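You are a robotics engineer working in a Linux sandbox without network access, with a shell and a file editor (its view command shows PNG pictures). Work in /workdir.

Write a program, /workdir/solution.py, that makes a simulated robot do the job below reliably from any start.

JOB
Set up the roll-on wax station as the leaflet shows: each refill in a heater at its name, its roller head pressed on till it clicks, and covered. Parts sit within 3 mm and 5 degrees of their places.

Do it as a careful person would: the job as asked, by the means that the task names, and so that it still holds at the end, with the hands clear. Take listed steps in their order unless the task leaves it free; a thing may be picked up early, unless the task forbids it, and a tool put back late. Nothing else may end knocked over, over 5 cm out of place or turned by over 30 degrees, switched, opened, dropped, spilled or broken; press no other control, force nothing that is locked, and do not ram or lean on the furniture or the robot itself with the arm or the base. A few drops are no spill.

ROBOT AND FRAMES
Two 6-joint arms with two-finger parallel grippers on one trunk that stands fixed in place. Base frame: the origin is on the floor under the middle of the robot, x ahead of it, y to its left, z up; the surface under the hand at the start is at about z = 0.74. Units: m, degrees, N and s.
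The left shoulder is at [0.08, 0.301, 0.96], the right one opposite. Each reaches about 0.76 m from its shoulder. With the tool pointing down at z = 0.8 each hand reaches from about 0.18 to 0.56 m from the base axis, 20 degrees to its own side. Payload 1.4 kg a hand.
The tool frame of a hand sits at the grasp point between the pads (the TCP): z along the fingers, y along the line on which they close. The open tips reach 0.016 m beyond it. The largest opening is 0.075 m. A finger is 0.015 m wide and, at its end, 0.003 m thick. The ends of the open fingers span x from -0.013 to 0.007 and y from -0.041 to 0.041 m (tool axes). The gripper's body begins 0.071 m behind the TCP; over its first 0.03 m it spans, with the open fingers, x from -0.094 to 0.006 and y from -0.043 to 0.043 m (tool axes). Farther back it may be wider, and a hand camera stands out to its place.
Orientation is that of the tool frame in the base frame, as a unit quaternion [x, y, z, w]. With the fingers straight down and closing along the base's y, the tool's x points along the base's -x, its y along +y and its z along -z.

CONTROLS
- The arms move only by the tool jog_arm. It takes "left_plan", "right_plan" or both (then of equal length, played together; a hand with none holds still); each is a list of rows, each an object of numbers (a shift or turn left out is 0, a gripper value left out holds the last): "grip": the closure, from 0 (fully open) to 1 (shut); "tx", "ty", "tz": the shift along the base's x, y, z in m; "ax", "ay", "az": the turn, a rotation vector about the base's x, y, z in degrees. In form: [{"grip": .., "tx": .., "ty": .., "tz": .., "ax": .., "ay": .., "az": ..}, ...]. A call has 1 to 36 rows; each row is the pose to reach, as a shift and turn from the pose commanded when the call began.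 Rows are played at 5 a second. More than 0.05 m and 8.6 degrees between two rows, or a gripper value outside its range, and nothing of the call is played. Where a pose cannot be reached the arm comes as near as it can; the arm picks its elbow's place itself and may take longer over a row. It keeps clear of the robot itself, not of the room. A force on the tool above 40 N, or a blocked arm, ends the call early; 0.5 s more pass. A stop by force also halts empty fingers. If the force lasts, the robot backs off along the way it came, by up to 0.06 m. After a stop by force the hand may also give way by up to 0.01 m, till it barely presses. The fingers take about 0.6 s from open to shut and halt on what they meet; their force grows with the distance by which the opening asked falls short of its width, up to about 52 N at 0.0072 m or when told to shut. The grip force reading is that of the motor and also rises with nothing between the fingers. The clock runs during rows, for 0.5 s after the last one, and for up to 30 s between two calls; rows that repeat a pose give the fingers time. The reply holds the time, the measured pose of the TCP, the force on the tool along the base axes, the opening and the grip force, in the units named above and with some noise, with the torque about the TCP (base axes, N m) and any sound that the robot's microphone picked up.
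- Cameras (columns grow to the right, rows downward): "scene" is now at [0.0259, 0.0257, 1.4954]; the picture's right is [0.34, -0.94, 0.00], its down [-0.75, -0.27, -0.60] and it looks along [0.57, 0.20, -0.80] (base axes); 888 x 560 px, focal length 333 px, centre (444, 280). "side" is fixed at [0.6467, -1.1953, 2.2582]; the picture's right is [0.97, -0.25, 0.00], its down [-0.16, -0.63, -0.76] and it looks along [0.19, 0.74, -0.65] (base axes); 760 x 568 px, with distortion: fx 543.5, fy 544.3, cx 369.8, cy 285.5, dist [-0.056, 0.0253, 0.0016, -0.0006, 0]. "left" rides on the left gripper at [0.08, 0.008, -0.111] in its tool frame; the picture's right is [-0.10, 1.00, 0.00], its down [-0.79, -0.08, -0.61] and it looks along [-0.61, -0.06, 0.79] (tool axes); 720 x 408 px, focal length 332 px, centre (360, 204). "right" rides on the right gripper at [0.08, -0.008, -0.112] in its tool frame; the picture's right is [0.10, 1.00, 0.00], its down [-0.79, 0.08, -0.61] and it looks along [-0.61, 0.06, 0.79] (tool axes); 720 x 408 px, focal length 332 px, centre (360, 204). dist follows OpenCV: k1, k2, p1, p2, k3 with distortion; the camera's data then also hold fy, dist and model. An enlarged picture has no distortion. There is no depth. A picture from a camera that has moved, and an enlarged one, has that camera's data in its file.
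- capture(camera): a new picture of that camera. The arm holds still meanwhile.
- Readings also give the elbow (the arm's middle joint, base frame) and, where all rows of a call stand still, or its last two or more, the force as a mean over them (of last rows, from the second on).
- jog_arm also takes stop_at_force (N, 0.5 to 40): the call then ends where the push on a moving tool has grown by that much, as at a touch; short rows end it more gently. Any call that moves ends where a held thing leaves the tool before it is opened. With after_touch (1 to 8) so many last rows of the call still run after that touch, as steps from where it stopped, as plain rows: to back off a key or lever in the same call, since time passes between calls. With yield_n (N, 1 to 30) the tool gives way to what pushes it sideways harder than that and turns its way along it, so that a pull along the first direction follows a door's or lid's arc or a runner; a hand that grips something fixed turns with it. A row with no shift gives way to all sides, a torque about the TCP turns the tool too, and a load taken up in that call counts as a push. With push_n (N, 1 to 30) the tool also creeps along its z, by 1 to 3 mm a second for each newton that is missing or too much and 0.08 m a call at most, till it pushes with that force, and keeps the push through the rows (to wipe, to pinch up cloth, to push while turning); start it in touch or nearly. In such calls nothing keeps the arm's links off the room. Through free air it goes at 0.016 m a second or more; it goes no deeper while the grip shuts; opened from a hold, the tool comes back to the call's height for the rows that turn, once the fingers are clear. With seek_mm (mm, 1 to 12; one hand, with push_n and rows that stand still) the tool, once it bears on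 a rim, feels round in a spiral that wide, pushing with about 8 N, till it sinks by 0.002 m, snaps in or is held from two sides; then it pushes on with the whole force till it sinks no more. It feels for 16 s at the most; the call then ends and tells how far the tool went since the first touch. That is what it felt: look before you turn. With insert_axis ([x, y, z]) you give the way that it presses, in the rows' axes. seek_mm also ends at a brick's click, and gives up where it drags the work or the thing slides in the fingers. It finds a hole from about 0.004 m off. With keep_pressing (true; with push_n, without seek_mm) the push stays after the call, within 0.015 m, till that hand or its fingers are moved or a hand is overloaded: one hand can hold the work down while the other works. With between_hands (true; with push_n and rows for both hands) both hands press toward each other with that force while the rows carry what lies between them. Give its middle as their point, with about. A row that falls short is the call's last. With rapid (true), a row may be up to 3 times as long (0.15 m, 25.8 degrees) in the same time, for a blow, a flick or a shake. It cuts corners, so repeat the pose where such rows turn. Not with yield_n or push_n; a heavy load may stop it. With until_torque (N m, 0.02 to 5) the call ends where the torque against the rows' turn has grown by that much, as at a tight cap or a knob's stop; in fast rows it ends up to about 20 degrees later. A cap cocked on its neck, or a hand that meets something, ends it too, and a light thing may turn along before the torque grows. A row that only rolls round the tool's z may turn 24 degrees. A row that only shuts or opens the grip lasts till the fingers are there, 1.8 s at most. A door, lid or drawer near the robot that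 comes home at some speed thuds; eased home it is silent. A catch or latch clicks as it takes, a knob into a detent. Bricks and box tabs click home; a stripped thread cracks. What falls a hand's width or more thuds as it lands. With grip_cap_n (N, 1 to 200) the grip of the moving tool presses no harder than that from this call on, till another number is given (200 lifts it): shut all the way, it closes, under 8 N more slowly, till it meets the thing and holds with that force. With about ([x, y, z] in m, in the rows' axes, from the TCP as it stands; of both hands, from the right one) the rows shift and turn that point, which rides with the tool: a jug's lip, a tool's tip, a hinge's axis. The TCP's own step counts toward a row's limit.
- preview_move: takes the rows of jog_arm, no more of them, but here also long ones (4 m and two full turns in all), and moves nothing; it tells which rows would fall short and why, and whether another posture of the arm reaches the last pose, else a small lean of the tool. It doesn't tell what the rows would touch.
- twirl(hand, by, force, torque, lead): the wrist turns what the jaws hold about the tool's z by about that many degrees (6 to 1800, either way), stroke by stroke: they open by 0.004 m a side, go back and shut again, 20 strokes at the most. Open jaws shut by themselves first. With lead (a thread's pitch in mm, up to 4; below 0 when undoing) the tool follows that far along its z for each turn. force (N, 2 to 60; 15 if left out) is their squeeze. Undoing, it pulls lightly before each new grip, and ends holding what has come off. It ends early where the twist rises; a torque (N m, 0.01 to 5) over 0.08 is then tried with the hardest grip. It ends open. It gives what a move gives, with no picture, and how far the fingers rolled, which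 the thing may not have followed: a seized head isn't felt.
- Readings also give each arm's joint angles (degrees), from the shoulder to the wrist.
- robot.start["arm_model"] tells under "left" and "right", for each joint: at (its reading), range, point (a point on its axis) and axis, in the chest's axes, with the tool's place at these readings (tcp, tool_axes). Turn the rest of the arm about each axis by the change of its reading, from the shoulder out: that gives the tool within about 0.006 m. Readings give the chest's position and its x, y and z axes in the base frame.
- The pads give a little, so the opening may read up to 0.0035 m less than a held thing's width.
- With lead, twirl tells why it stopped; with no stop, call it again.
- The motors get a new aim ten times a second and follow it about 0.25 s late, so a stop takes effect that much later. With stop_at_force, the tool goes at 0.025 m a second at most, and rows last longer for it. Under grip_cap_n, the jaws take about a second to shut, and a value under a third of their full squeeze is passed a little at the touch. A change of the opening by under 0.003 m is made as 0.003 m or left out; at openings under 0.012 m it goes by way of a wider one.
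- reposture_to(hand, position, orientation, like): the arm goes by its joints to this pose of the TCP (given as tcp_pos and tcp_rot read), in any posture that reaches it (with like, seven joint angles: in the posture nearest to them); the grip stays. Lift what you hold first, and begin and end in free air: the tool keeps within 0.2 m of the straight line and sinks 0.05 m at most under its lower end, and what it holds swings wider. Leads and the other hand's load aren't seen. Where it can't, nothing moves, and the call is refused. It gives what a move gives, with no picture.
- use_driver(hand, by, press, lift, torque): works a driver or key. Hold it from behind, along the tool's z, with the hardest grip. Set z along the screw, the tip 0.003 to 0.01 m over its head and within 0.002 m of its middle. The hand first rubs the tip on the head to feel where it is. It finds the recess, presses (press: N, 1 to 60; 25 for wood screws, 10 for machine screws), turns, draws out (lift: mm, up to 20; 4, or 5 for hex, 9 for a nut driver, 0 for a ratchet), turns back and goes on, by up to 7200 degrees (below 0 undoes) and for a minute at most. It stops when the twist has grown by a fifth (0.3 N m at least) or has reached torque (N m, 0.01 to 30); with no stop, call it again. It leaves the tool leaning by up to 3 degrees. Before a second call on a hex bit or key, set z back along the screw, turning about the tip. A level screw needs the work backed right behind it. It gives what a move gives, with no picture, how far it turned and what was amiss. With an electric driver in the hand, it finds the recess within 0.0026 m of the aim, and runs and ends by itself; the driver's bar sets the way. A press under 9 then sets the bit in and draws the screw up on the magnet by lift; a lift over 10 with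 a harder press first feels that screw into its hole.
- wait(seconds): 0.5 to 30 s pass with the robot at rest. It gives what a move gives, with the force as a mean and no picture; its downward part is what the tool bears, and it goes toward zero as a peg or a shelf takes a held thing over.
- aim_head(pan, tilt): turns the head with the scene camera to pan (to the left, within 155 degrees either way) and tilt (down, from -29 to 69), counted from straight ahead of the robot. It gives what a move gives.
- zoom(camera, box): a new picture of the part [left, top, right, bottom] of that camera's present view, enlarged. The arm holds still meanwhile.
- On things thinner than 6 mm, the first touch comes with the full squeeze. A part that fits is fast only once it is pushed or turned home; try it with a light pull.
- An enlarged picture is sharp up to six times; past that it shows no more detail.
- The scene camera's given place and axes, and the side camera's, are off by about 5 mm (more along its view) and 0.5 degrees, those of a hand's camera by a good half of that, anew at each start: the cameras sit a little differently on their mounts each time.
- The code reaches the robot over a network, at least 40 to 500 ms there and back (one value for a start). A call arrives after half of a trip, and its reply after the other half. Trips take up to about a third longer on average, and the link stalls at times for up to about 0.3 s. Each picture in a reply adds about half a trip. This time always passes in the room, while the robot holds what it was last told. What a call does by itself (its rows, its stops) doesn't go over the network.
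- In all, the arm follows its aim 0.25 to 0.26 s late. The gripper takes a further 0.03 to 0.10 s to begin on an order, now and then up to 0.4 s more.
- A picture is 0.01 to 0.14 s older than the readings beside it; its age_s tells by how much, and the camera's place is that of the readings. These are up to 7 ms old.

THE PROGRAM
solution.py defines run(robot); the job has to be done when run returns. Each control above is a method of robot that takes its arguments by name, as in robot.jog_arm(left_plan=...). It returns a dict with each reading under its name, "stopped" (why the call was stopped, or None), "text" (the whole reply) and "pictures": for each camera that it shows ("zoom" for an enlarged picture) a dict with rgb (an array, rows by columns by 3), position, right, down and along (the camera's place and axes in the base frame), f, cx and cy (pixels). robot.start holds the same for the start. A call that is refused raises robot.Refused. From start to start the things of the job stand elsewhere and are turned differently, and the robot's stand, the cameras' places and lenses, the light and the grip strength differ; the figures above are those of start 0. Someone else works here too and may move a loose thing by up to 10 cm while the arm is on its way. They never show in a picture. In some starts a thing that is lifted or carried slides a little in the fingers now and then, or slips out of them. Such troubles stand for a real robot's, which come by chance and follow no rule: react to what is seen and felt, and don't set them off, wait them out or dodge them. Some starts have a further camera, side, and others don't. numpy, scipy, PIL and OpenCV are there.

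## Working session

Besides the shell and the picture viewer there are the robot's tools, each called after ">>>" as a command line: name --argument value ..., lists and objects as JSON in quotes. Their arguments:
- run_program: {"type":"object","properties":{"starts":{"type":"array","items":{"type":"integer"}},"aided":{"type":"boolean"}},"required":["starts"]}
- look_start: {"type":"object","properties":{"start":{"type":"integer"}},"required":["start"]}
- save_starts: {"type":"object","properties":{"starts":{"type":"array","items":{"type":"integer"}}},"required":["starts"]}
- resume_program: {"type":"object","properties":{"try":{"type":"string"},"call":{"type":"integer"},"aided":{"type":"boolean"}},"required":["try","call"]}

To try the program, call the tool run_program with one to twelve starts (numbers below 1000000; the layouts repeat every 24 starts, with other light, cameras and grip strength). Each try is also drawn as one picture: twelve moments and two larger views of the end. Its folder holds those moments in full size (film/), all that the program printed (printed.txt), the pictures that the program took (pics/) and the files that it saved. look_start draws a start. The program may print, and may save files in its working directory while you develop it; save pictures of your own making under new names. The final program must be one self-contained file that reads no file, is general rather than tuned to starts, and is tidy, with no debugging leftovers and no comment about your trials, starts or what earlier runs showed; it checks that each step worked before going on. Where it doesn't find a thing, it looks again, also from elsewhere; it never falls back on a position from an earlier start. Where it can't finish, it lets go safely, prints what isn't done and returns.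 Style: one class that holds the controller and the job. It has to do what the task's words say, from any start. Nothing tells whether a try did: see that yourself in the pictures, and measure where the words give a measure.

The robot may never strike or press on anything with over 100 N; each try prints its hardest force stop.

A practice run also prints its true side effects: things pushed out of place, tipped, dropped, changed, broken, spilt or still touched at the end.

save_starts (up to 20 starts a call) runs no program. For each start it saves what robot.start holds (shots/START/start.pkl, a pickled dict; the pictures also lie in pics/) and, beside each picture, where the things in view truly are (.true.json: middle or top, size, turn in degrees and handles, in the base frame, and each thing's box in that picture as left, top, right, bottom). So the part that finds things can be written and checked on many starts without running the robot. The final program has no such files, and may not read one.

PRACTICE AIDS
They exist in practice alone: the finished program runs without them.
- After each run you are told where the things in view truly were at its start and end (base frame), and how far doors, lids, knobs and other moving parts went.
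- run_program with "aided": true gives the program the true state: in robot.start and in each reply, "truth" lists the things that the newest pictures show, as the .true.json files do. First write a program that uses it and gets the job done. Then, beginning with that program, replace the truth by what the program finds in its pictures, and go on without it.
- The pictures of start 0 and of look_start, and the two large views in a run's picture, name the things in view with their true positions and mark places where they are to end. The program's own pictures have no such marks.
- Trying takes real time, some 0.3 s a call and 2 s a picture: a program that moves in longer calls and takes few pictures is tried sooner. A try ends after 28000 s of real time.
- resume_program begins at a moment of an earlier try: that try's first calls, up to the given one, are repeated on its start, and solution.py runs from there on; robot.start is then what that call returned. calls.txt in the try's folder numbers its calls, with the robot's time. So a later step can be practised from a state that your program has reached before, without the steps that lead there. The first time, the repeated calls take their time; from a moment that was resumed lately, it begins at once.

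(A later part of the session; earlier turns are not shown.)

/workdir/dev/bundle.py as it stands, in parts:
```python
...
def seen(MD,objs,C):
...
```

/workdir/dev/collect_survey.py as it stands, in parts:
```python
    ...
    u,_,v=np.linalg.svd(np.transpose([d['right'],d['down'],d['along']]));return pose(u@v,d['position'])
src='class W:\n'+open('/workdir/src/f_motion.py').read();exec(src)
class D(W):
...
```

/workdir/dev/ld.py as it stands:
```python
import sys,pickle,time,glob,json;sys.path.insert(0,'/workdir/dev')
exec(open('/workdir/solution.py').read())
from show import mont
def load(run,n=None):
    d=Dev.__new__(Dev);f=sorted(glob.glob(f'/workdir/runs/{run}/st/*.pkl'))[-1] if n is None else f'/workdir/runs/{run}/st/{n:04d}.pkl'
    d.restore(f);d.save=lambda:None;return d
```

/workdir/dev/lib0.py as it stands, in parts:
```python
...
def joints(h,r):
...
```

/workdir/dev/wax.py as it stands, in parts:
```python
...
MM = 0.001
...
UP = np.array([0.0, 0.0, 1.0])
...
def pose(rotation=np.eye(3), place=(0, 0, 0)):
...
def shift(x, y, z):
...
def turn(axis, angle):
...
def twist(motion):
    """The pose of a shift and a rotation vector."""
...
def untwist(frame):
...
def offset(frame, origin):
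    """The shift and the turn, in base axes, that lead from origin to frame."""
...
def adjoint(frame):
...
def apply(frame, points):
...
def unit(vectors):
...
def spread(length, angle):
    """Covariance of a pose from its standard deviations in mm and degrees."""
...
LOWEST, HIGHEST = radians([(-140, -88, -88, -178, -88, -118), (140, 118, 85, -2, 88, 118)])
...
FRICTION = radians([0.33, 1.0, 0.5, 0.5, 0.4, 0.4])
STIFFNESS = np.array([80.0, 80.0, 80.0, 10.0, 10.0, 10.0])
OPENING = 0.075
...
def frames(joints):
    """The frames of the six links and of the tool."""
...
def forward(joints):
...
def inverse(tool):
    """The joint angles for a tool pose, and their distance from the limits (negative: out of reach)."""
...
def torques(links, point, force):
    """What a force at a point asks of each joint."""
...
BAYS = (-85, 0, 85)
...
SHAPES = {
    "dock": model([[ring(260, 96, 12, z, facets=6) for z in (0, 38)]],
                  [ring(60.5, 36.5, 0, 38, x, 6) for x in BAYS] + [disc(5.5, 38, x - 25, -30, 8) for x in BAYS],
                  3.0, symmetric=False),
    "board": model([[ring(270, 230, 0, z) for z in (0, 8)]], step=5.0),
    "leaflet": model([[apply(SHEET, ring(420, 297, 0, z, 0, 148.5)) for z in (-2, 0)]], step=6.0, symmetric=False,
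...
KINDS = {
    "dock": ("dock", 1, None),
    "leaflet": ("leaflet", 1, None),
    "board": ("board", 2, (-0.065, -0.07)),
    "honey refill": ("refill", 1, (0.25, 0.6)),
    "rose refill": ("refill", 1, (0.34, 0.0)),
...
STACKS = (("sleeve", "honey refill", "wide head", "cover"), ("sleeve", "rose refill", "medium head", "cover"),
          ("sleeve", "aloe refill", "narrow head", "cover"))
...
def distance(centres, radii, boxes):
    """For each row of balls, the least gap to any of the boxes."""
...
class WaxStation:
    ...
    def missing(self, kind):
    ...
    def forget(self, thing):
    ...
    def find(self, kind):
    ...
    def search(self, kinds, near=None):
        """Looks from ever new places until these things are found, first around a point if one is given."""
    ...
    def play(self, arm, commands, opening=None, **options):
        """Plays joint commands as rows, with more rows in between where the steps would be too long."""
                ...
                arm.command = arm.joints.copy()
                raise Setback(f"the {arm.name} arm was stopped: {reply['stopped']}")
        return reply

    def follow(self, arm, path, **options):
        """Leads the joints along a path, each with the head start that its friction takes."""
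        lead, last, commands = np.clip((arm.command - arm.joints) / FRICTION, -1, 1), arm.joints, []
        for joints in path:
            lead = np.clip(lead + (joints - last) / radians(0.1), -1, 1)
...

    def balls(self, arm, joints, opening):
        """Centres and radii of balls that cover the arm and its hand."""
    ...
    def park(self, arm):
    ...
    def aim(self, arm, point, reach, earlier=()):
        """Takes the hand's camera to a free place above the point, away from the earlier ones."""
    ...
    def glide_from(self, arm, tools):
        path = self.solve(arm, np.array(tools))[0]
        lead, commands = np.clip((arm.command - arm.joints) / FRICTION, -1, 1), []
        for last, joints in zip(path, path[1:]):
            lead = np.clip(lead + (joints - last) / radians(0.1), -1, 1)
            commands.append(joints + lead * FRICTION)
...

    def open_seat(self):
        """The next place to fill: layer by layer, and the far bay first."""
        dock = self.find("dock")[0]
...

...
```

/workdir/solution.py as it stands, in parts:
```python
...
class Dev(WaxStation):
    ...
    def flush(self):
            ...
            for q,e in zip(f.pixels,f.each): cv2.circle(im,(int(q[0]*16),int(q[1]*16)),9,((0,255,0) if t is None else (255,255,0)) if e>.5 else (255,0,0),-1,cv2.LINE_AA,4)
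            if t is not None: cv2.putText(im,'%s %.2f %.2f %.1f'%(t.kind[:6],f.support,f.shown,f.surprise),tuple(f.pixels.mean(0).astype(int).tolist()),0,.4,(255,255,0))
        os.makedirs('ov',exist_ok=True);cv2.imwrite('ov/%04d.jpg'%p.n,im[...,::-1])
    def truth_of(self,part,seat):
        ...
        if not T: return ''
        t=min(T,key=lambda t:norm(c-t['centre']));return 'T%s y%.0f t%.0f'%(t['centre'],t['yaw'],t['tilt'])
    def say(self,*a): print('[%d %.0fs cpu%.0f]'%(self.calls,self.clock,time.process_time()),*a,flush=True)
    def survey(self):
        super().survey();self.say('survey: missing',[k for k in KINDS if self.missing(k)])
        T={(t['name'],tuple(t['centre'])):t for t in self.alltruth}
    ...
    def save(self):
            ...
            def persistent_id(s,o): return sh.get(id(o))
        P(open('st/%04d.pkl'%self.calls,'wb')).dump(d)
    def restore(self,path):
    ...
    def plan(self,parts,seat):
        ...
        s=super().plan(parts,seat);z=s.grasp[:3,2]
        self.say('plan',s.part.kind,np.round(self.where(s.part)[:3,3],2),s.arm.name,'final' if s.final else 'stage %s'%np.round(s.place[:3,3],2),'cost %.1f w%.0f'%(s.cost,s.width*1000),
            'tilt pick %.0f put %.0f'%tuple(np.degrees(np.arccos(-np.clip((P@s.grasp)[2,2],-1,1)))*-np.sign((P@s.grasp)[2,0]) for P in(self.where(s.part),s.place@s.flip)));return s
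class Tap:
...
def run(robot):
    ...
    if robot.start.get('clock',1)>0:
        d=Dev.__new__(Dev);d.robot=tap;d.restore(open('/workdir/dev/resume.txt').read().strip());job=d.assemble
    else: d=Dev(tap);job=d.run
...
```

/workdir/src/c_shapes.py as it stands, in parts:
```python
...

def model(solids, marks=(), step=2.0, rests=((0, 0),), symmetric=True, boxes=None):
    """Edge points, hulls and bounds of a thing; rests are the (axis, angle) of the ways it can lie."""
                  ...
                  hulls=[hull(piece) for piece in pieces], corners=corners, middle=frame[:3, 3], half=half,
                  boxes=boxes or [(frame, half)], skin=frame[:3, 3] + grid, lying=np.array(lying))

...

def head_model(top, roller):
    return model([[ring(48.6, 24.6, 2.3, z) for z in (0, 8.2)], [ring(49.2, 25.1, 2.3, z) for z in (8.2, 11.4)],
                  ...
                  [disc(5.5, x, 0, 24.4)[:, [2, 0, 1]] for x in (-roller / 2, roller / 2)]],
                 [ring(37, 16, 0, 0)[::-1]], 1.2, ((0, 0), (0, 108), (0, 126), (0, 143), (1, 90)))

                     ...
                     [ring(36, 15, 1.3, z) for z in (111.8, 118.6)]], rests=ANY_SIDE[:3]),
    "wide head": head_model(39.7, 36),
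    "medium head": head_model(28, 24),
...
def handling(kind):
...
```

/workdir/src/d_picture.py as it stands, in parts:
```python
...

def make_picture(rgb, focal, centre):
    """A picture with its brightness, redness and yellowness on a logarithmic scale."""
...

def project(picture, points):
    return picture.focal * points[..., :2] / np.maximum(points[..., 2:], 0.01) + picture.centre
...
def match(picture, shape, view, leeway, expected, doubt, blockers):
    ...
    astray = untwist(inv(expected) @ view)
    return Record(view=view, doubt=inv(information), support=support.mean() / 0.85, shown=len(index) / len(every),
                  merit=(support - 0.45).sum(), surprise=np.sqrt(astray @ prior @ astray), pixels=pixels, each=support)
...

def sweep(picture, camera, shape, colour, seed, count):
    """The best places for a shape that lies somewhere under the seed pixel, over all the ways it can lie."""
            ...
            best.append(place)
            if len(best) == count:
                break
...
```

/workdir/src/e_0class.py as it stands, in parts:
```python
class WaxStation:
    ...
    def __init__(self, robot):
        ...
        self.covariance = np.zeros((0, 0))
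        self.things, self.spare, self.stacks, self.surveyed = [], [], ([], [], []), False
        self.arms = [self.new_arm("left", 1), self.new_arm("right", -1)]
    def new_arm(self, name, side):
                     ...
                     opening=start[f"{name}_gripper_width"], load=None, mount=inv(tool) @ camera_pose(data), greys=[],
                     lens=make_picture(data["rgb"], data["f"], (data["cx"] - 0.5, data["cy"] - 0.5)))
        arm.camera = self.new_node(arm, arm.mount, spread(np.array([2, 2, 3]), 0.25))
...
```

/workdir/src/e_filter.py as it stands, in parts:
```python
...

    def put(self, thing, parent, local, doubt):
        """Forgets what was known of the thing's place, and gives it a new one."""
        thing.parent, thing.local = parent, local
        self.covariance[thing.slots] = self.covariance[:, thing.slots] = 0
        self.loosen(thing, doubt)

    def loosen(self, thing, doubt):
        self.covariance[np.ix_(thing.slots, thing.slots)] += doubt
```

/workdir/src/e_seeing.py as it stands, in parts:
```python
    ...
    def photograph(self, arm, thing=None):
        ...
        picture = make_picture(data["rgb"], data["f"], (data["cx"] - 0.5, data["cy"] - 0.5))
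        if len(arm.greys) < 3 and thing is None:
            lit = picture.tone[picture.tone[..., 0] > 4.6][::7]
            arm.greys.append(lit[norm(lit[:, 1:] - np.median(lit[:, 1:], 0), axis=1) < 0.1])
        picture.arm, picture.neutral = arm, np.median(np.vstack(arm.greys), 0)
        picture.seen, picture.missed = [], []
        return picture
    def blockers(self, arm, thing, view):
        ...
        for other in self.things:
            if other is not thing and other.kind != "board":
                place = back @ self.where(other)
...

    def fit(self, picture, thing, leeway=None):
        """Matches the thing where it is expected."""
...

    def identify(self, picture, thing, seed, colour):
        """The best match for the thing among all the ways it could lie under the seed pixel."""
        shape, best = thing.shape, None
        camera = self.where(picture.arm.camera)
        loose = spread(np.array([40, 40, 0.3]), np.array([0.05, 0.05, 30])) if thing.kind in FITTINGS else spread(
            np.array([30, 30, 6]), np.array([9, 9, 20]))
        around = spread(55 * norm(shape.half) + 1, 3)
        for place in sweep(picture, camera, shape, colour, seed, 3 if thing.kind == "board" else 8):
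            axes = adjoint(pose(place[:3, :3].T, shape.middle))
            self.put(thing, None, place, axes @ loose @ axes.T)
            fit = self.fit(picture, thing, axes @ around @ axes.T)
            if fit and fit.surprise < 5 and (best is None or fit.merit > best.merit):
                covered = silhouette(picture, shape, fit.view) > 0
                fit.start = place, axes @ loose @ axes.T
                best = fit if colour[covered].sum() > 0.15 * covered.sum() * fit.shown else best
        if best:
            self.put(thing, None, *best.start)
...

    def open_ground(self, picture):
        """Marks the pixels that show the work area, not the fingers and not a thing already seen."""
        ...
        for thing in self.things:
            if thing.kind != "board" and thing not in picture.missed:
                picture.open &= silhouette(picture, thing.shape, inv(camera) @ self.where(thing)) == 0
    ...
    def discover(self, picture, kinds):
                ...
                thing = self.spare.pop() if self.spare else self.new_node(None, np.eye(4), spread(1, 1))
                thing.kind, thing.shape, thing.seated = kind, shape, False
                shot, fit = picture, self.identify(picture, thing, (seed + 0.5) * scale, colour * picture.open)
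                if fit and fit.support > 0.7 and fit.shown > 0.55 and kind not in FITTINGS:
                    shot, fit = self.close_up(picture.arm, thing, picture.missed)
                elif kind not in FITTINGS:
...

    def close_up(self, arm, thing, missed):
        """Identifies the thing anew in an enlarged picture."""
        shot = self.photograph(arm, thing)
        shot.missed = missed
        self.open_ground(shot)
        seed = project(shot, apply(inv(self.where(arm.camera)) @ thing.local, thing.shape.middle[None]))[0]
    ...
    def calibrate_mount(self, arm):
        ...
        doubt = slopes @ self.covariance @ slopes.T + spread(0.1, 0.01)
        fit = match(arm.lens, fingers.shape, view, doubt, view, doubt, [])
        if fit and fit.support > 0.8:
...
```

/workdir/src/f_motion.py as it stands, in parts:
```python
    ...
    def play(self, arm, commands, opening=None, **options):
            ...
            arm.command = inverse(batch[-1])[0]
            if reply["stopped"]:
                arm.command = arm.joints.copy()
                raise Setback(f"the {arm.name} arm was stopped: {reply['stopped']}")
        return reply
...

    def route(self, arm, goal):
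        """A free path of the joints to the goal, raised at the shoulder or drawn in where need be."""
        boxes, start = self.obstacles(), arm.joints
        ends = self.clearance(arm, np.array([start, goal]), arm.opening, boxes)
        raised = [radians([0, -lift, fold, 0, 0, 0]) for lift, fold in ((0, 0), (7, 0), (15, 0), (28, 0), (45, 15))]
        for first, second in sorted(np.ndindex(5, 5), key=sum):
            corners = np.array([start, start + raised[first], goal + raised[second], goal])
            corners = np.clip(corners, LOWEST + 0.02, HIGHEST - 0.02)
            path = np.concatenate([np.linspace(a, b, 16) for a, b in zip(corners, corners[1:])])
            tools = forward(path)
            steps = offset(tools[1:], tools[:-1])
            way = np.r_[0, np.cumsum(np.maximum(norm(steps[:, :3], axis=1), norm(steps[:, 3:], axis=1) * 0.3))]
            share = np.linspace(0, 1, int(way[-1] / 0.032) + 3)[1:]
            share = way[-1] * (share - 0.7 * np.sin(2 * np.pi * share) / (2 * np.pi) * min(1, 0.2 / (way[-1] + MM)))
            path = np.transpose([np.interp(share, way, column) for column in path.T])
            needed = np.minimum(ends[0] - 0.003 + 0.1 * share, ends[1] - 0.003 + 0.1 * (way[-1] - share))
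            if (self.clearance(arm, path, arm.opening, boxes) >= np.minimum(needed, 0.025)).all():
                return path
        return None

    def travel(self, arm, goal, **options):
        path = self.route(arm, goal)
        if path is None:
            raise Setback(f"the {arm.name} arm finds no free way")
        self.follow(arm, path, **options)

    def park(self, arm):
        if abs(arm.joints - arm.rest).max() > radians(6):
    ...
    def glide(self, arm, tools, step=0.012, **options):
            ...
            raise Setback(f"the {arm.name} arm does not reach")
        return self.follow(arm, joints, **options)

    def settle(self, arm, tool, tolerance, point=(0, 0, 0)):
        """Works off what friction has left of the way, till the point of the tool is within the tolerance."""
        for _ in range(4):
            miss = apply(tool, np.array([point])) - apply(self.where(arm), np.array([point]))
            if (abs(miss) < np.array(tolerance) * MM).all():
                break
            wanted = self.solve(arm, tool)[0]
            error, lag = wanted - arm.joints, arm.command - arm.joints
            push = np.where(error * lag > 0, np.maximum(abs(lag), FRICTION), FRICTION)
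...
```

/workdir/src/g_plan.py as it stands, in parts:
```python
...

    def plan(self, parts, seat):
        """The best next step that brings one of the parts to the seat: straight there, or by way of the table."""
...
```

```bash
cd /workdir && python3 - <<'E'
def sub(f,a,b,n=1):
    s=open(f).read();assert s.count(a)>=1,(f,a);open(f,'w').write(s.replace(a,b) if n==0 else s.replace(a,b,n))
def cut(f,a,b,new):
    s=open(f).read();i=s.index(a);j=s.index(b,i) if b else len(s);open(f,'w').write(s[:i]+new+s[j:])
F='src/f_motion.py'
cut(F,'    def route(','    def travel(','''    def route(self, arm, goal):
        """A free path of the joints to the goal, raised at its ends where need be, or None."""
        boxes, ends = self.obstacles(), np.array([arm.joints, goal])
        gaps = self.clearance(arm, ends, arm.opening, boxes)
        lifted, margin = inverse(shift(0, 0, 0.06) @ forward(ends))
        lifted = np.where(margin[:, None] > 0, lifted, ends)
        raised = [ends, lifted] + [lifted + radians([0, -back, fold, 0, 0, 0])
                                   for back, fold in ((7, 0), (16, 0), (28, 5), (42, 20))]
        best, least = None, 0.012
        for first, second in sorted(np.ndindex(6, 6), key=sum):
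            corners = np.array([ends[0], raised[min(first, 1)][0], raised[first][0], raised[second][1],
                                raised[min(second, 1)][1], goal]).clip(LOWEST + 0.01, HIGHEST - 0.01)
            path = np.concatenate([np.linspace(a, b, 12) for a, b in zip(corners, corners[1:])])
            steps = offset(forward(path[1:]), forward(path[:-1]))
            way = np.r_[0, np.cumsum(np.maximum(norm(steps[:, :3], axis=1), norm(steps[:, 3:], axis=1) * 0.3))]
            share = np.linspace(0, 1, int(way[-1] / 0.03) + 3)[1:]
            share = way[-1] * share - min(way[-1], 0.3) * 0.11 * np.sin(2 * np.pi * share)
            path = np.transpose([np.interp(share, way, column) for column in path.T])
            needed = np.minimum(gaps[0] + 0.1 * share, gaps[1] + 0.1 * (way[-1] - share)).clip(None, 0.03) - 0.005
            found = self.clearance(arm, path, arm.opening, boxes)
            if (found >= needed).all():
                return path
            if (needed - found).max() < least and found.min() > min(gaps.min(), 0.004) - MM:
                best, least = path, (needed - found).max()
        return best

''')
sub(F,'''        return self.follow(arm, joints, **options)

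    def settle''','''        return self.follow(arm, joints, **options)

    def lift(self, arm, height):
        """Raises the tool straight up, as far toward that height as the arm reaches."""
        tools = shift(0, 0, np.linspace(0, height, 9)[1:]) @ self.where(arm)
        reached = np.cumprod(self.solve(arm, tools)[1] > 0.01).sum()
        if reached:
            self.glide(arm, [tools[reached - 1]])

    def settle''')
sub(F,'''            if reply["stopped"]:
                arm.command = arm.joints.copy()
''','''            if reply["stopped"]:
                arm.command = arm.joints.copy()
''')
F='src/e_filter.py'
sub(F,'''    def loosen(self, thing, doubt):''','''    def wobble(self, thing, reference, length, angle):
        """The covariance of a thing that may be off by these mm and degrees along the reference's axes."""
        axes = adjoint(pose((inv(self.where(thing)) @ self.where(reference))[:3, :3], thing.shape.middle))
        return axes @ spread(np.array(length), np.array(angle)) @ axes.T

    def loosen(self, thing, doubt):''')
F='src/e_seeing.py'
cut(F,'    def fit(','    def identify(','''    def fit(self, picture, thing, slack=0, leeway=None):
        """Matches the thing where it is expected, give or take the slack."""
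        view, slopes = self.relative(thing, picture.arm.camera)
        if apply(view, thing.shape.corners)[:, 2].min() < 0.02:
            return None
        size, sight = norm(thing.shape.half), view[:3, 3] @ view[:3, :3] + thing.shape.middle
        noise = self.wobble(thing, thing, 0.15, np.degrees(0.2 * MM / size))
        noise[:3, :3] += np.outer(sight, sight) * (0.15 * MM / size) ** 2
        doubt = slopes @ self.covariance @ slopes.T + noise + slack
        fit = match(picture, thing.shape, view, doubt if leeway is None else leeway, view, doubt,
                    self.blockers(picture.arm, thing, view))
        if fit:
            fit.noise, fit.slack = noise, slack
        return fit

    def accept(self, picture, thing, fit):
        self.loosen(thing, fit.slack)
        self.absorb(thing, picture.arm.camera, fit.view, fit.doubt, fit.noise)
        picture.seen.append(thing)
        thing.lost = False

    def slack(self, thing):
        """How far a thing may have been nudged, or may have slid in the fingers."""
        if thing.parent in self.arms:
            return self.wobble(thing, thing.parent, (7, 0.5, 7), (1, 12, 1))
        if thing.kind in FITTINGS:
            return self.wobble(thing, None, (6, 6, 1), (0.1, 0.1, 3))
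        return self.wobble(thing, None, (4, 4, 4), (4, 4, 6))

    def track(self, picture):
        """Updates all known things from the picture, and marks those that are not where they were."""
        for thing in sorted(self.things, key=lambda each: -norm(each.shape.half)):
            held = thing.parent in self.arms
            fit = self.fit(picture, thing, self.slack(thing) / 16 * held)
            if not fit or fit.shown < 0.25:
                continue
            if fit.support < 0.85 or fit.surprise > 4:
                wider = self.fit(picture, thing, self.slack(thing)) if fit.shown > 0.4 else None
                if wider and wider.support > max(0.75, fit.support + 0.08 * (fit.surprise < 4.5) - 0.02):
                    fit = wider
            if fit.support > (0.6 if held else 0.72) and fit.surprise < 5:
                self.accept(picture, thing, fit)
            elif fit.shown > 0.5 and fit.support < 0.5:
                thing.lost = True
        return picture

''')
cut(F,'    def identify(','    def open_ground(','''    def identify(self, picture, thing, seed, colour):
        """The best match for the thing among all the ways it could lie under the seed pixel."""
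        shape, best = thing.shape, None
        loose = ((40, 40, 0.3), (0.05, 0.05, 30)) if thing.kind in FITTINGS else ((30, 30, 6), (9, 9, 20))
        for place in sweep(picture, self.where(picture.arm.camera), shape, colour, seed):
            self.put(thing, None, place)
            fit = self.fit(picture, thing, self.wobble(thing, None, *loose),
                           self.wobble(thing, None, 55 * norm(shape.half) + 1, 3))
            if fit and fit.surprise < 5 and (best is None or fit.merit > best.merit):
                covered, fit.start = silhouette(picture, shape, fit.view) > 0, place
                best = fit if colour[covered].sum() > 0.15 * covered.sum() * fit.shown else best
        if best:
            self.put(thing, None, best.start)
        return best

''')
sub(F,'if thing.kind != "board" and thing not in picture.missed:','if thing.kind != "board" and not thing.lost:')
sub(F,'picture.seen, picture.missed = [], []','picture.seen = []')
sub(F,'''thing.kind, thing.shape, thing.seated = kind, shape, False''','''thing.kind, thing.shape, thing.lost, thing.penalty = kind, shape, False, np.zeros((2, 1))''')
sub(F,'self.close_up(picture.arm, thing, picture.missed)','self.close_up(picture.arm, thing)')
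sub(F,'def close_up(self, arm, thing, missed):','def close_up(self, arm, thing):')
sub(F,'        shot.missed = missed\n','')
sub(F,'if other is not thing and other.kind != "board":','if other is not thing and other.kind != "board" and not other.lost:')
sub(F,'''        if len(arm.greys) < 3 and thing is None:
            lit = picture.tone[picture.tone[..., 0] > 4.6][::7]''','''        if len(arm.greys) < 3 and thing is None:
            lit = picture.tone[picture.tone[..., 0] > 4.6][::97]''')
sub(F,'''        fit = match(arm.lens, fingers''','''        data = self.robot.start["pictures"][arm.name]
        fit = match(make_picture(data), fingers''')
sub(F,'make_picture(data["rgb"], data["f"], (data["cx"] - 0.5, data["cy"] - 0.5))','make_picture(data)')
sub('src/e_0class.py','lens=make_picture(data["rgb"], data["f"], (data["cx"] - 0.5, data["cy"] - 0.5)))','lens=lens_of(data))')
sub('src/e_filter.py','def put(self, thing, parent, local, doubt):','def put(self, thing, parent, local):')
sub('src/e_filter.py','''self.covariance[:, thing.slots] = 0
        self.loosen(thing, doubt)''','''self.covariance[:, thing.slots] = 0''')
F='src/d_picture.py'
cut(F,'def make_picture(','def project(','''def lens_of(data):
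    return Record(focal=data["f"], centre=np.array([data["cx"], data["cy"]]) - 0.5,
                  size=np.array(data["rgb"].shape[1::-1]))


def make_picture(data):
    """A picture with its brightness, redness and yellowness on a logarithmic scale."""
    mix = np.array([[0.3, 1.0, 0.4], [0.5, -1.0, 0.4], [0.2, 0.0, -0.8]], "f4")
    return Record(tone=cv2.GaussianBlur(np.log(data["rgb"].astype("f4") + 25) @ mix, (0, 0), 0.7), **vars(lens_of(data)))


''')
sub(F,'def sweep(picture, camera, shape, colour, seed, count):','def sweep(picture, camera, shape, colour, seed):')
sub(F,'if len(best) == count:','if len(best) == 8:')
sub(F,'support=support.mean() / 0.85','support=support.mean() / shape.clarity')
F='src/c_shapes.py'
sub(F,'symmetric=True, boxes=None):','symmetric=True, boxes=None, clarity=0.85):')
sub(F,'lying=np.array(lying))','lying=np.array(lying), clarity=clarity)')
sub(F,'def head_model(top, roller):','def head_model(top, roller, clarity=0.85):')
sub(F,'(0, 143), (1, 90)))','(0, 143), (1, 90)), clarity=clarity)')
sub(F,'head_model(39.7, 36)','head_model(39.7, 36, 0.77)')

F='src/g_plan.py'
cut(F,'    def plan(',None,'''    def first_grasps(self, part):
        """For both arms, the cost of each grasp of the part where it is now."""
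        if part.parent is None:
            return np.array([self.rate(arm, part, self.where(part)[None], self.obstacles([part]))[0]
                             for arm in self.arms]) + part.penalty
        apart = grasp_distances(part.kind, inv(part.local))
        return np.array([np.where((apart == apart.min()) & (arm is part.parent), 0, np.inf) for arm in self.arms])

    def plan(self, parts, seat):
        """The best next step that brings one of the parts to the seat: straight there, or by way of the table."""
        holds, how = grasps(seat.kind), handling(seat.kind)
        goal = self.where(seat.parent) @ seat.local @ shift(0, 0, how.drop * MM)
        tilt = np.arccos(-holds.tools[:, 2, 2].clip(-1, 1))
        finish = np.array([self.rate(arm, parts[0], goal[None], self.obstacles(parts), how.depth * MM + 0.03)[0]
                           for arm in self.arms])
        finish += 1.2 * tilt ** 2 + 10 * np.maximum(tilt - 1.35, 0) + 0.2 * (holds.widths > holds.widths.min())
        finish += seat.penalty
        starts = [self.first_grasps(part) for part in parts]
        steps = [self.cheapest(part, start, finish[:, None], goal[None], True) for part, start in zip(parts, starts)]
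        detour = 1.5 + 0.7 * seat.detours
        for part, start in zip(parts, starts):
            if min(step.cost for step in steps) < 1.5 + detour + 2 * (len(steps) > len(parts)):
                break
            places, ends = self.stagings(part)
            if len(places):
                tables = np.array([self.rate(arm, part, places, self.obstacles([part])) for arm in self.arms])
                onward = finish
                for _ in range(3):
                    rest = (tables + np.minimum(onward, onward[:, holds.twins])[:, None]).min((0, 2))[ends]
                    putting = tables + rest[:, None] + detour
                    onward = np.minimum(finish, putting.min(1))
                steps.append(self.cheapest(part, start, putting, places, False))
        step = min(steps, key=lambda each: each.cost)
        if not np.isfinite(step.cost):
            raise Setback(f"no grasp brings the {seat.kind} to its place")
        return step

    def cheapest(self, part, starts, ends, places, final):
        holds = grasps(part.kind)
        total = starts[:, None] + np.array([ends, ends[..., holds.twins]])
        twin, hand, place, grasp = np.unravel_index(total.argmin(), total.shape)
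        return Record(part=part, arm=self.arms[hand], cost=total.min(), grasp=holds.tools[grasp],
                      width=holds.widths[grasp], flip=turn(2, np.pi * twin), place=places[place], final=final)

''')
open('src/c_shapes.py','a').write('''def grasp_distances(kind, tool):
    """How unlike each of the grasps is to this tool pose in the part's frame; 1 is a clearly different one."""
    return norm(offset(grasps(kind).tools, tool) / np.repeat([0.02, radians(15)], 3), axis=1)


''')
E
tail -22 src/c_shapes.py | head -16
```

```text
UNSEEN = [box((0.24, -0.7, TABLE), (0.8, 0.7, 0.88)), box((0.66, -0.7, TABLE), (1.2, 0.7, 1.02))]


def handling(kind):
    return HANDLING[kind.split()[-1]]


@lru_cache(16)
def grasps(kind):
    """Tool poses in the part's frame, their widths, and for each the grasp that is its twin by a half turn."""
    zones, tilts = np.array(handling(kind).zones) * MM, radians(np.arange(-180, 180, 5))
    quarter, zone, tilt = np.reshape(np.meshgrid(np.arange(4), zones, tilts, indexing="ij"), (3, -1))
    tools = shift(0, 0, zone) @ turn(2, quarter * np.pi / 2) @ turn(1, -tilt) @ DOWN @ shift(-MM, 0, -0.009)
    widths = 2 * SHAPES[KINDS[kind][0]].half[1 - quarter.astype(int) % 2]
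    return Record(tools=tools, widths=widths, twins=np.roll(np.arange(len(tools)), len(tools) // 2))
```

```bash
cd /workdir && cat > src/h_job.py <<'E'
    # Handling

    def go_above(self, arm, tools, **options):
        """Travels to the first of these poses that can be reached with room to spare."""
        self.park(self.other(arm))
        joints, margin = self.solve(arm, np.array(tools))
        gaps = self.clearance(arm, joints, options.get("opening") or arm.opening, self.obstacles())
        for choice in np.flatnonzero((margin > radians(2)) & (gaps > 0.004)):
            path = self.route(arm, joints[choice])
            if path is not None:
                return self.follow(arm, path, **options)
        raise Setback(f"the {arm.name} arm finds no free way")

    def watch(self, arm, *things):
        """Looks from where the hand is, and makes sure that none of these things has gone."""
        self.track(self.photograph(arm))
        for thing in things:
            if thing.lost:
                raise Setback(f"the {thing.kind} is not where it was")

    def pick(self, step):
        arm, part = step.arm, step.part
        tool, opening = self.where(part) @ step.grasp, min(step.width + 0.018, OPENING)
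        back = unit(UP - tool[:3, 2])
        self.go_above(arm, [pose(place=way * far) @ tool for far in (0.07, 0.05, 0.09) for way in (back, UP)],
                      opening=OPENING, grip_cap_n=200)
        self.loosen(part, self.wobble(part, None, (1.5, 1.5, 0.5), (1, 1, 2)))
        self.watch(arm, part)
        self.glide(arm, [shift(0, 0, 0.022) @ self.where(part) @ step.grasp], opening=opening)
        self.watch(arm, part)
        tool = self.where(part) @ step.grasp
        self.settle(arm, shift(0, 0, 0.022) @ tool, (2, 2, 8))
        self.glide(arm, [tool], step=0.007)
        self.watch(arm, part)
        self.settle(arm, self.where(part) @ step.grasp, (2.5, 2.5, 1.5))
        self.grip(arm, 0, handling(part.kind).squeeze)
        astray = untwist(inv(self.where(arm)) @ self.where(part) @ step.grasp)
        self.note("grasp", astray[:3] / MM, np.degrees(astray[3:]), arm.opening / MM)  #D
        if abs(arm.opening + 0.0015 - step.width) > 0.005:
            part.lost = True
            raise Setback(f"the fingers did not close on the {part.kind}")
        self.put(part, arm, twist(astray * [1, 0, 1, 0, 1, 0]) @ inv(step.grasp))
        self.loosen(part, self.wobble(part, arm, (1.5, 0.6, 1.5), (1, 2, 1)))
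        arm.load, arm.held_width = part, arm.opening
        self.lift(arm, 0.05)
        self.watch(arm)

    def let_go(self, arm):
        """Opens the fingers and draws them up and away. What they held is taken to stay where it is."""
        if arm.load:
            part, arm.load = arm.load, None
            self.put(part, None, self.where(part))
            self.loosen(part, self.wobble(part, None, 3, 4))
        self.grip(arm, min(arm.opening + 0.016, OPENING))
        self.lift(arm, 0.06)

    def set_down(self, step):
        arm, part = step.arm, step.part
        place = step.place @ step.flip
        self.go_above(arm, [shift(0, 0, far) @ place @ inv(part.local) for far in (0.05, 0.035)])
        self.watch(arm)
        tool = shift(0, 0, -MM) @ place @ inv(part.local)
        self.glide(arm, [shift(0, 0, 0.012) @ tool])
        self.glide(arm, [tool], step=0.005)
        self.settle(arm, tool, (9, 9, 2))
        self.let_go(arm)
        self.forget(part)
        self.search([part.kind], place[:3, 3])

E
cat > src/i_insert.py <<'E'
    def insert(self, step, seat):
        """Leads the part in by one corner: leaning, it is set into the opening, drawn to that corner and righted."""
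        arm, part, how = step.arm, step.part, handling(step.part.kind)

        def tool(height, lean=np.zeros(2), aside=0.0, share=1.0):
            corner = np.r_[np.sign(lean) * how.mouth / 2 * MM, 0]
            leaning = twist(np.r_[corner, radians([-lean[1], lean[0], 0]) * share]) @ pose(place=-corner)
            inward = shift(*(-how.sense * aside * MM * np.sign(lean)), (how.depth + height) * MM)
            return self.where(seat.parent) @ seat.local @ inward @ leaning @ step.flip @ inv(part.local)

        def height():
            return (inv(self.where(seat.parent) @ seat.local) @ self.where(part))[2, 3] / MM - how.depth

        self.go_above(arm, [tool(far) for far in (35, 25)])
        self.watch(arm, seat.parent)
        self.foot("hover", part, seat, step)  #D
        leans = np.array([(1, 1), (-1, -1), (1, -1), (-1, 1)]) * how.lean
        joints, margin = self.solve(arm, np.array([tool(-3, lean) for lean in leans]))
        gaps = distance(*self.balls(arm, joints, arm.opening), self.obstacles())
        merits = np.minimum(np.minimum(margin / radians(10), gaps / 0.01), 2)
        for _ in range(3):
            lean = leans[merits.argmax()]
            merits[merits.argmax()] -= 0.5
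            self.glide(arm, [tool(12, lean, 3)])
            self.watch(arm, seat.parent)
            self.settle(arm, tool(10, lean, 3), (1.2, 1.2, 5), part.local[:3, 3])
            self.foot(f"ready {lean}", part, seat, step)  #D
            self.glide(arm, [tool(-6, lean, 3)], step=0.004)
            self.foot("landed", part, seat, step)  #D
            self.stroke(arm, [tool(-6, lean, aside) for aside in (3, 1, -1, -3, -5)])
            self.foot("swept", part, seat, step)  #D
            self.stroke(arm, [tool(-10 + 4 * share, lean, -5 * share, share) for share in np.linspace(1, 0, 7)])
            self.watch(arm)
            self.foot("straight", part, seat, step)  #D
            if height() < -min(3.5, how.depth / 4):
                break
            self.glide(arm, [tool(12)])
        else:
            raise Setback(f"the {part.kind} does not go in")
        self.glide(arm, [tool(how.drop - how.depth - 2)], step=0.008)
        self.foot("down", part, seat, step)  #D
        if "head" in part.kind:
            for force in (5, 10, 15, 20, 25, 30):
                joints = self.solve(arm, tool(-how.depth))[0]
                links = frames(joints)
                push = torques(links, (links[-1] @ part.local)[:3, 3], -force * UP) / STIFFNESS
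                reply = self.play(arm, [joints + push + np.sign(push) * FRICTION] * 3)
                self.foot(f"press {force} {reply[arm.name + '_ft_force']} {reply[arm.name + '_torque']} {reply.get(arm.name + '_mean force')}", part, seat, step)  #D
                if "click" in reply["text"]:
                    break
            self.play(arm, [arm.joints] * 2)
        self.let_go(arm)
        self.put(part, seat.parent, seat.local @ step.flip)
        self.loosen(part, self.wobble(part, part, (0.7, 0.7, 0.4), 0.5))
        self.stacks[seat.bay].append(part)
        self.inspect(part, arm)
        self.foot("after", part, seat, step)  #D

    def stroke(self, arm, tools):
        """Plays these tool poses, the first being the one last asked for, whatever holds the hand back."""
        path = self.solve(arm, np.array(tools))[0]
        self.follow(arm, path[1:], path[0])

E
cat > src/j_run.py <<'E'
    # The job

    def open_seat(self):
        """The next place to fill: layer by layer, and the far bay first."""
        dock = self.find("dock")[0]
        bay = min(range(3), key=lambda each: (len(self.stacks[each]), -dock.local[0, 0] * BAYS[each]))
        stack = self.stacks[bay]
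        if len(stack) == len(STACKS[bay]):
            return None
        kind = STACKS[bay][len(stack)]
        spot = (0, 0) if stack else (BAYS[bay] * MM, 6 * MM)
        seat = self.seats.setdefault((bay, kind), Record(bay=bay, kind=kind, penalty=np.zeros((2, 1)), detours=0,
                                                         setbacks=0, local=shift(*spot, handling(kind).seat * MM)))
        seat.parent = (stack or [dock])[-1]
        return seat

    def inspect(self, thing, arm=None):
        """Looks at a thing from up to three sides. Tells whether it is where it was thought to be."""
        middle, earlier = apply(self.where(thing), thing.shape.middle[None])[0], []
        arm = arm or self.arms[int(middle[1] < 0)]
        self.park(self.other(arm))
        for _ in range(3):
            if any(self.aim(arm, middle, reach + norm(thing.shape.half), earlier) for reach in (0.24, 0.32)):
                earlier.append(self.where(arm.camera)[:3, 3])
                if thing in self.track(self.photograph(arm)).seen:
                    return True
        thing.lost = True
        return False

    def refresh(self):
        """Finds again what was not where it had been."""
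        for thing in list(self.things):
            if thing.lost and thing.parent is None and thing.kind not in FITTINGS:
                self.forget(thing)
                self.search([thing.kind], thing.local[:3, 3])
            elif thing.lost and thing.parent not in self.arms and thing.kind not in FITTINGS[1:]:
                if not self.inspect(thing):
                    self.note("LOST", thing.kind)  #D
                    thing.lost = False

    def advance(self, seat):
        """Takes one part one step toward the seat."""
        self.refresh()
        self.search([seat.kind])
        parts = [arm.load for arm in self.arms if arm.load] or [part for part in self.find(seat.kind) if not part.parent]
        if not parts:
            raise Setback(f"no {seat.kind} is to be found")
        step = self.plan(parts, seat)
        alike = np.outer([arm is step.arm for arm in self.arms], np.exp(-grasp_distances(seat.kind, step.grasp) ** 2))
        try:
            if not step.arm.load:
                self.pick(step)
        except Setback:
            step.part.penalty = step.part.penalty + alike
            raise
        if step.final:
            seat.penalty = seat.penalty + alike + alike[:, grasps(seat.kind).twins]
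            self.insert(step, seat)
        else:
            seat.detours += 1
            self.set_down(step)

    def recover(self):
        """Brings the hands clear after a setback."""
        for arm in self.arms:
            if abs(arm.joints - arm.rest).max() > radians(6):
                self.lift(arm, 0.05) if arm.load else self.let_go(arm)

    def assemble(self):
        while seat := self.open_seat():
            try:
                self.advance(seat)
            except Setback as trouble:
                self.note("SETBACK", trouble, loud=True)  #D
                seat.setbacks += 1
                if seat.setbacks > 3:
                    raise
                self.recover()

    def run(self):
        self.survey()
        self.assemble()
        for arm in self.arms:
            self.park(arm)


def run(robot):
    WaxStation(robot).run()
E
cat > dev/ed.py <<'E'
import os;os.chdir('/workdir/src')
def sub(f,a,b,n=1):
    s=open(f).read();assert s.count(a)>=1,(f,a);open(f,'w').write(s.replace(a,b) if n==0 else s.replace(a,b,n))
def cut(f,a,b,new):
    s=open(f).read();i=s.index(a);j=s.index(b,i) if b else len(s);open(f,'w').write(s[:i]+new+s[j:])
E
python3 - <<'E'
exec(open('/workdir/dev/ed.py').read())
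F='f_motion.py'
sub(F,'''    def follow(self, arm, path, **options):''','''    def follow(self, arm, path, start=None, **options):''')
sub(F,'''        lead, last, commands = np.clip((arm.command - arm.joints) / FRICTION, -1, 1), arm.joints, []
''','''        lead, commands = np.clip((arm.command - arm.joints) / FRICTION, -1, 1), []
        last = arm.joints if start is None else start
''')
sub(F,'''                raise Setback(f"the {arm.name} arm was stopped: {reply['stopped']}")
''','''                raise Setback(f"the {arm.name} arm was stopped: {reply['stopped']}")
            if arm.load and arm.opening < arm.held_width - 0.006:
                part, arm.load = arm.load, None
                self.put(part, None, self.where(part))
                part.lost = True
                raise Setback(f"the {part.kind} has slipped from the fingers")
''')
sub('e_0class.py','''self.stacks, self.surveyed = [], [], ([], [], []), False''','''self.stacks, self.seats, self.surveyed = [], [], ([], [], []), {}, False''')
E
cat > dev/mk.py <<'E'
import glob,sys,re
src=''.join(open(f).read() for f in sorted(glob.glob('/workdir/src/*.py')))
clean=''.join(l for l in src.splitlines(True) if not l.rstrip().endswith('#D'))
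open('/workdir/dev/wax.py','w').write(clean)
open('/workdir/solution.py','w').write(clean if 'final' in sys.argv else src+open('/workdir/dev/tail.py').read())
compile(clean,'wax','exec');print(clean.count('\n'),'lines')
E
cat > dev/tail.py <<'E'


# ---- development harness
import pickle, time, traceback, os, sys
np.set_printoptions(precision=1, suppress=True, linewidth=220)
def _kind(n):
    for k in ('dock','sleeve','cover','board','leaflet'):
        if k in n and 'gift' not in n: return k
    for k in ('wide','medium','narrow'):
        if k in n: return k+' head'
    if 'refill' in n: return n.split()[0]+' refill'
class Dev(WaxStation):
    calls=0;clock=0;last=None;log=None
    def note(self,*a,loud=False):
        line='[%d %.0fs] '%(self.calls,self.clock)+' '.join('%.1f'%x if isinstance(x,float) else str(x) for x in a)
        if loud or not Dev.log: print(line,flush=True)
        if Dev.log: Dev.log.write(line+'\n');Dev.log.flush()
    def call(self,control,**k):
        r=super().call(control,**k);self.calls+=1;self.clock=r.get('clock',0)
        if r['stopped']: self.note('STOP',r['stopped'],r['text'][:300],loud=True)
        snd=[l for l in r['text'].split('\n') if any(w in l for w in('sound','click','thud','short','heard'))]
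        if snd: self.note('TEXT',snd,[k for k in r if 'sound' in k])
        return r
    def photograph(self,arm,thing=None):
        self.flush();p=super().photograph(arm,thing);self.calls+=1;p.n=self.calls;p.data=self.robot.picture;p.tried=[];p.fits=[];self.last=p
        if Dev.log: self.save('pic',dict(data=p.data,arm=arm.name,neutral=p.neutral,truth=self.robot.truth_now))
        return p
    def fit(self,picture,thing,slack=0,leeway=None):
        f=super().fit(picture,thing,slack,leeway)
        if f and leeway is None: picture.tried.append((thing,f))
        return f
    def accept(self,picture,thing,fit):
        super().accept(picture,thing,fit);picture.fits.append((thing,fit))
    def flush(self):
        p=self.last;self.last=None
        if p is None or not Dev.log: return
        os.makedirs('ov',exist_ok=True);cv2.imwrite('ov/%04d.jpg'%p.n,self.overlay(p)[...,::-1])
        Dev.log.write('      pic %d %s: '%(p.n,p.arm.name)+'; '.join('%s%s %.2f/%.2f/%.1f'%('+' if any(f is g for _,g in p.fits) else '',t.kind[:4],f.support,f.shown,f.surprise) for t,f in p.tried+[x for x in p.fits if not any(x[1] is y[1] for y in p.tried)] if f.shown>.25)+'\n')
        pickle.dump(dict(n=p.n,arm=p.arm.name,q=p.state[0],cmd=p.state[1],load=p.state[2],mount=p.arm.mount,truth=p.state[3],fits=[(t.kind,f.view,f.doubt,f.support,f.shown,held) for (t,f),held in zip(p.fits,[t.kind==p.state[2] for t,f in p.fits])]),open('fits.pkl','ab'))
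    def overlay(self,p):
        im=p.data['rgb'].copy();ok=[t for t,f in p.fits]
        for t,f in p.fits+list({id(t):(t,f) for t,f in p.tried if not any(t is u for u in ok)}.values()):
            good=any(t is u for u in ok)
            for q,e in zip(f.pixels,f.each): cv2.circle(im,(int(q[0]*16),int(q[1]*16)),9,((0,255,0) if good else (255,255,0)) if e>.5 else (255,0,0),-1,cv2.LINE_AA,4)
            if not good: cv2.putText(im,'%s %.2f %.2f %.1f'%(t.kind[:6],f.support,f.shown,f.surprise),tuple(f.pixels.mean(0).astype(int).tolist()),0,.4,(255,255,0))
        return im
    def truth_of(self,part):
        c=apply(self.where(part),part.shape.middle[None])[0];T=[t for t in self.robot.truth_now if _kind(t['name'])==part.kind]
        if not T: return ''
        t=min(T,key=lambda t:norm(c-t['centre']));return 'T%s y%.0f t%.0f'%(t['centre'],t['yaw'],t['tilt'])
    def foot(self,tag,part,seat,step):
        f=untwist(inv(self.where(seat.parent)@seat.local)@self.where(part)@step.flip);arm=step.arm
        self.note('  ',tag,f[:3]/MM,np.degrees(f[3:]),'lag',np.degrees(arm.command-arm.joints),self.truth_of(part))
    def survey(self):
        super().survey();self.note('survey: missing',[k for k in KINDS if self.missing(k)],'cpu',time.process_time())
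    def save(self,folder='st',extra=None):
        if not Dev.log: return
        if extra: p=self.last;p.state=(p.arm.joints.copy(),p.arm.command.copy(),p.arm.load and p.arm.load.kind,extra['truth'])
        else: self.flush()
        os.makedirs(folder,exist_ok=True);d={k:v for k,v in self.__dict__.items() if k not in('robot','last')};d['extra']=extra
        sh={id(v):k for k,v in SHAPES.items()}
        class P(pickle.Pickler):
            def persistent_id(s,o): return sh.get(id(o))
        P(open(folder+'/%04d.pkl'%self.calls,'wb')).dump(d)
    def restore(self,path):
        class U(pickle.Unpickler):
            def persistent_load(s,k): return SHAPES[k]
        self.__dict__.update(U(open(path,'rb')).load())
    def plan(self,parts,seat):
        self.save();s=super().plan(parts,seat)
        self.note('plan',s.part.kind,np.round(self.where(s.part)[:3,3]*100),'up %.1f'%self.where(s.part)[2,2],s.arm.name,'FINAL' if s.final else 'stage %s'%np.round(s.place[:3,3]*100),'cost %.1f w%.0f'%(s.cost,s.width*1000),
            'tilt pick %.0f put %.0f'%tuple(np.degrees(np.arccos(-np.clip((P@s.grasp)[2,2],-1,1)))*-np.sign((P@s.grasp)[2,0]) for P in(self.where(s.part),s.place@s.flip)));return s
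class Tap:
    def __init__(s,r): s.r=r;s.start=r.start;s.Refused=r.Refused;s.truth_now=[]
    def __getattr__(s,k):
        f=getattr(s.r,k)
        def g(**a):
            r=f(**a);s.truth_now=r.get('truth') or s.truth_now
            if r.get('pictures'): s.picture=list(r['pictures'].values())[-1]
            return r
        return g
def run(robot):
    tap=Tap(robot);Dev.log=open('log.txt','w')
    if robot.start.get('clock',1)>0:
        d=Dev.__new__(Dev);d.robot=tap;d.restore(open('/workdir/dev/resume.txt').read().strip());d.survey=lambda:d.__dict__.pop('survey')
    else: d=Dev(tap)
    try: d.run()
    except Exception: d.note(traceback.format_exc(limit=-3)[-600:],loud=True)
    d.flush();d.note('end',[len(s) for s in d.stacks],'cpu',time.process_time(),loud=True)
E
python3 dev/mk.py; rm -rf runs/012*/pics runs/011*/pics
```

```text
1384 lines
```

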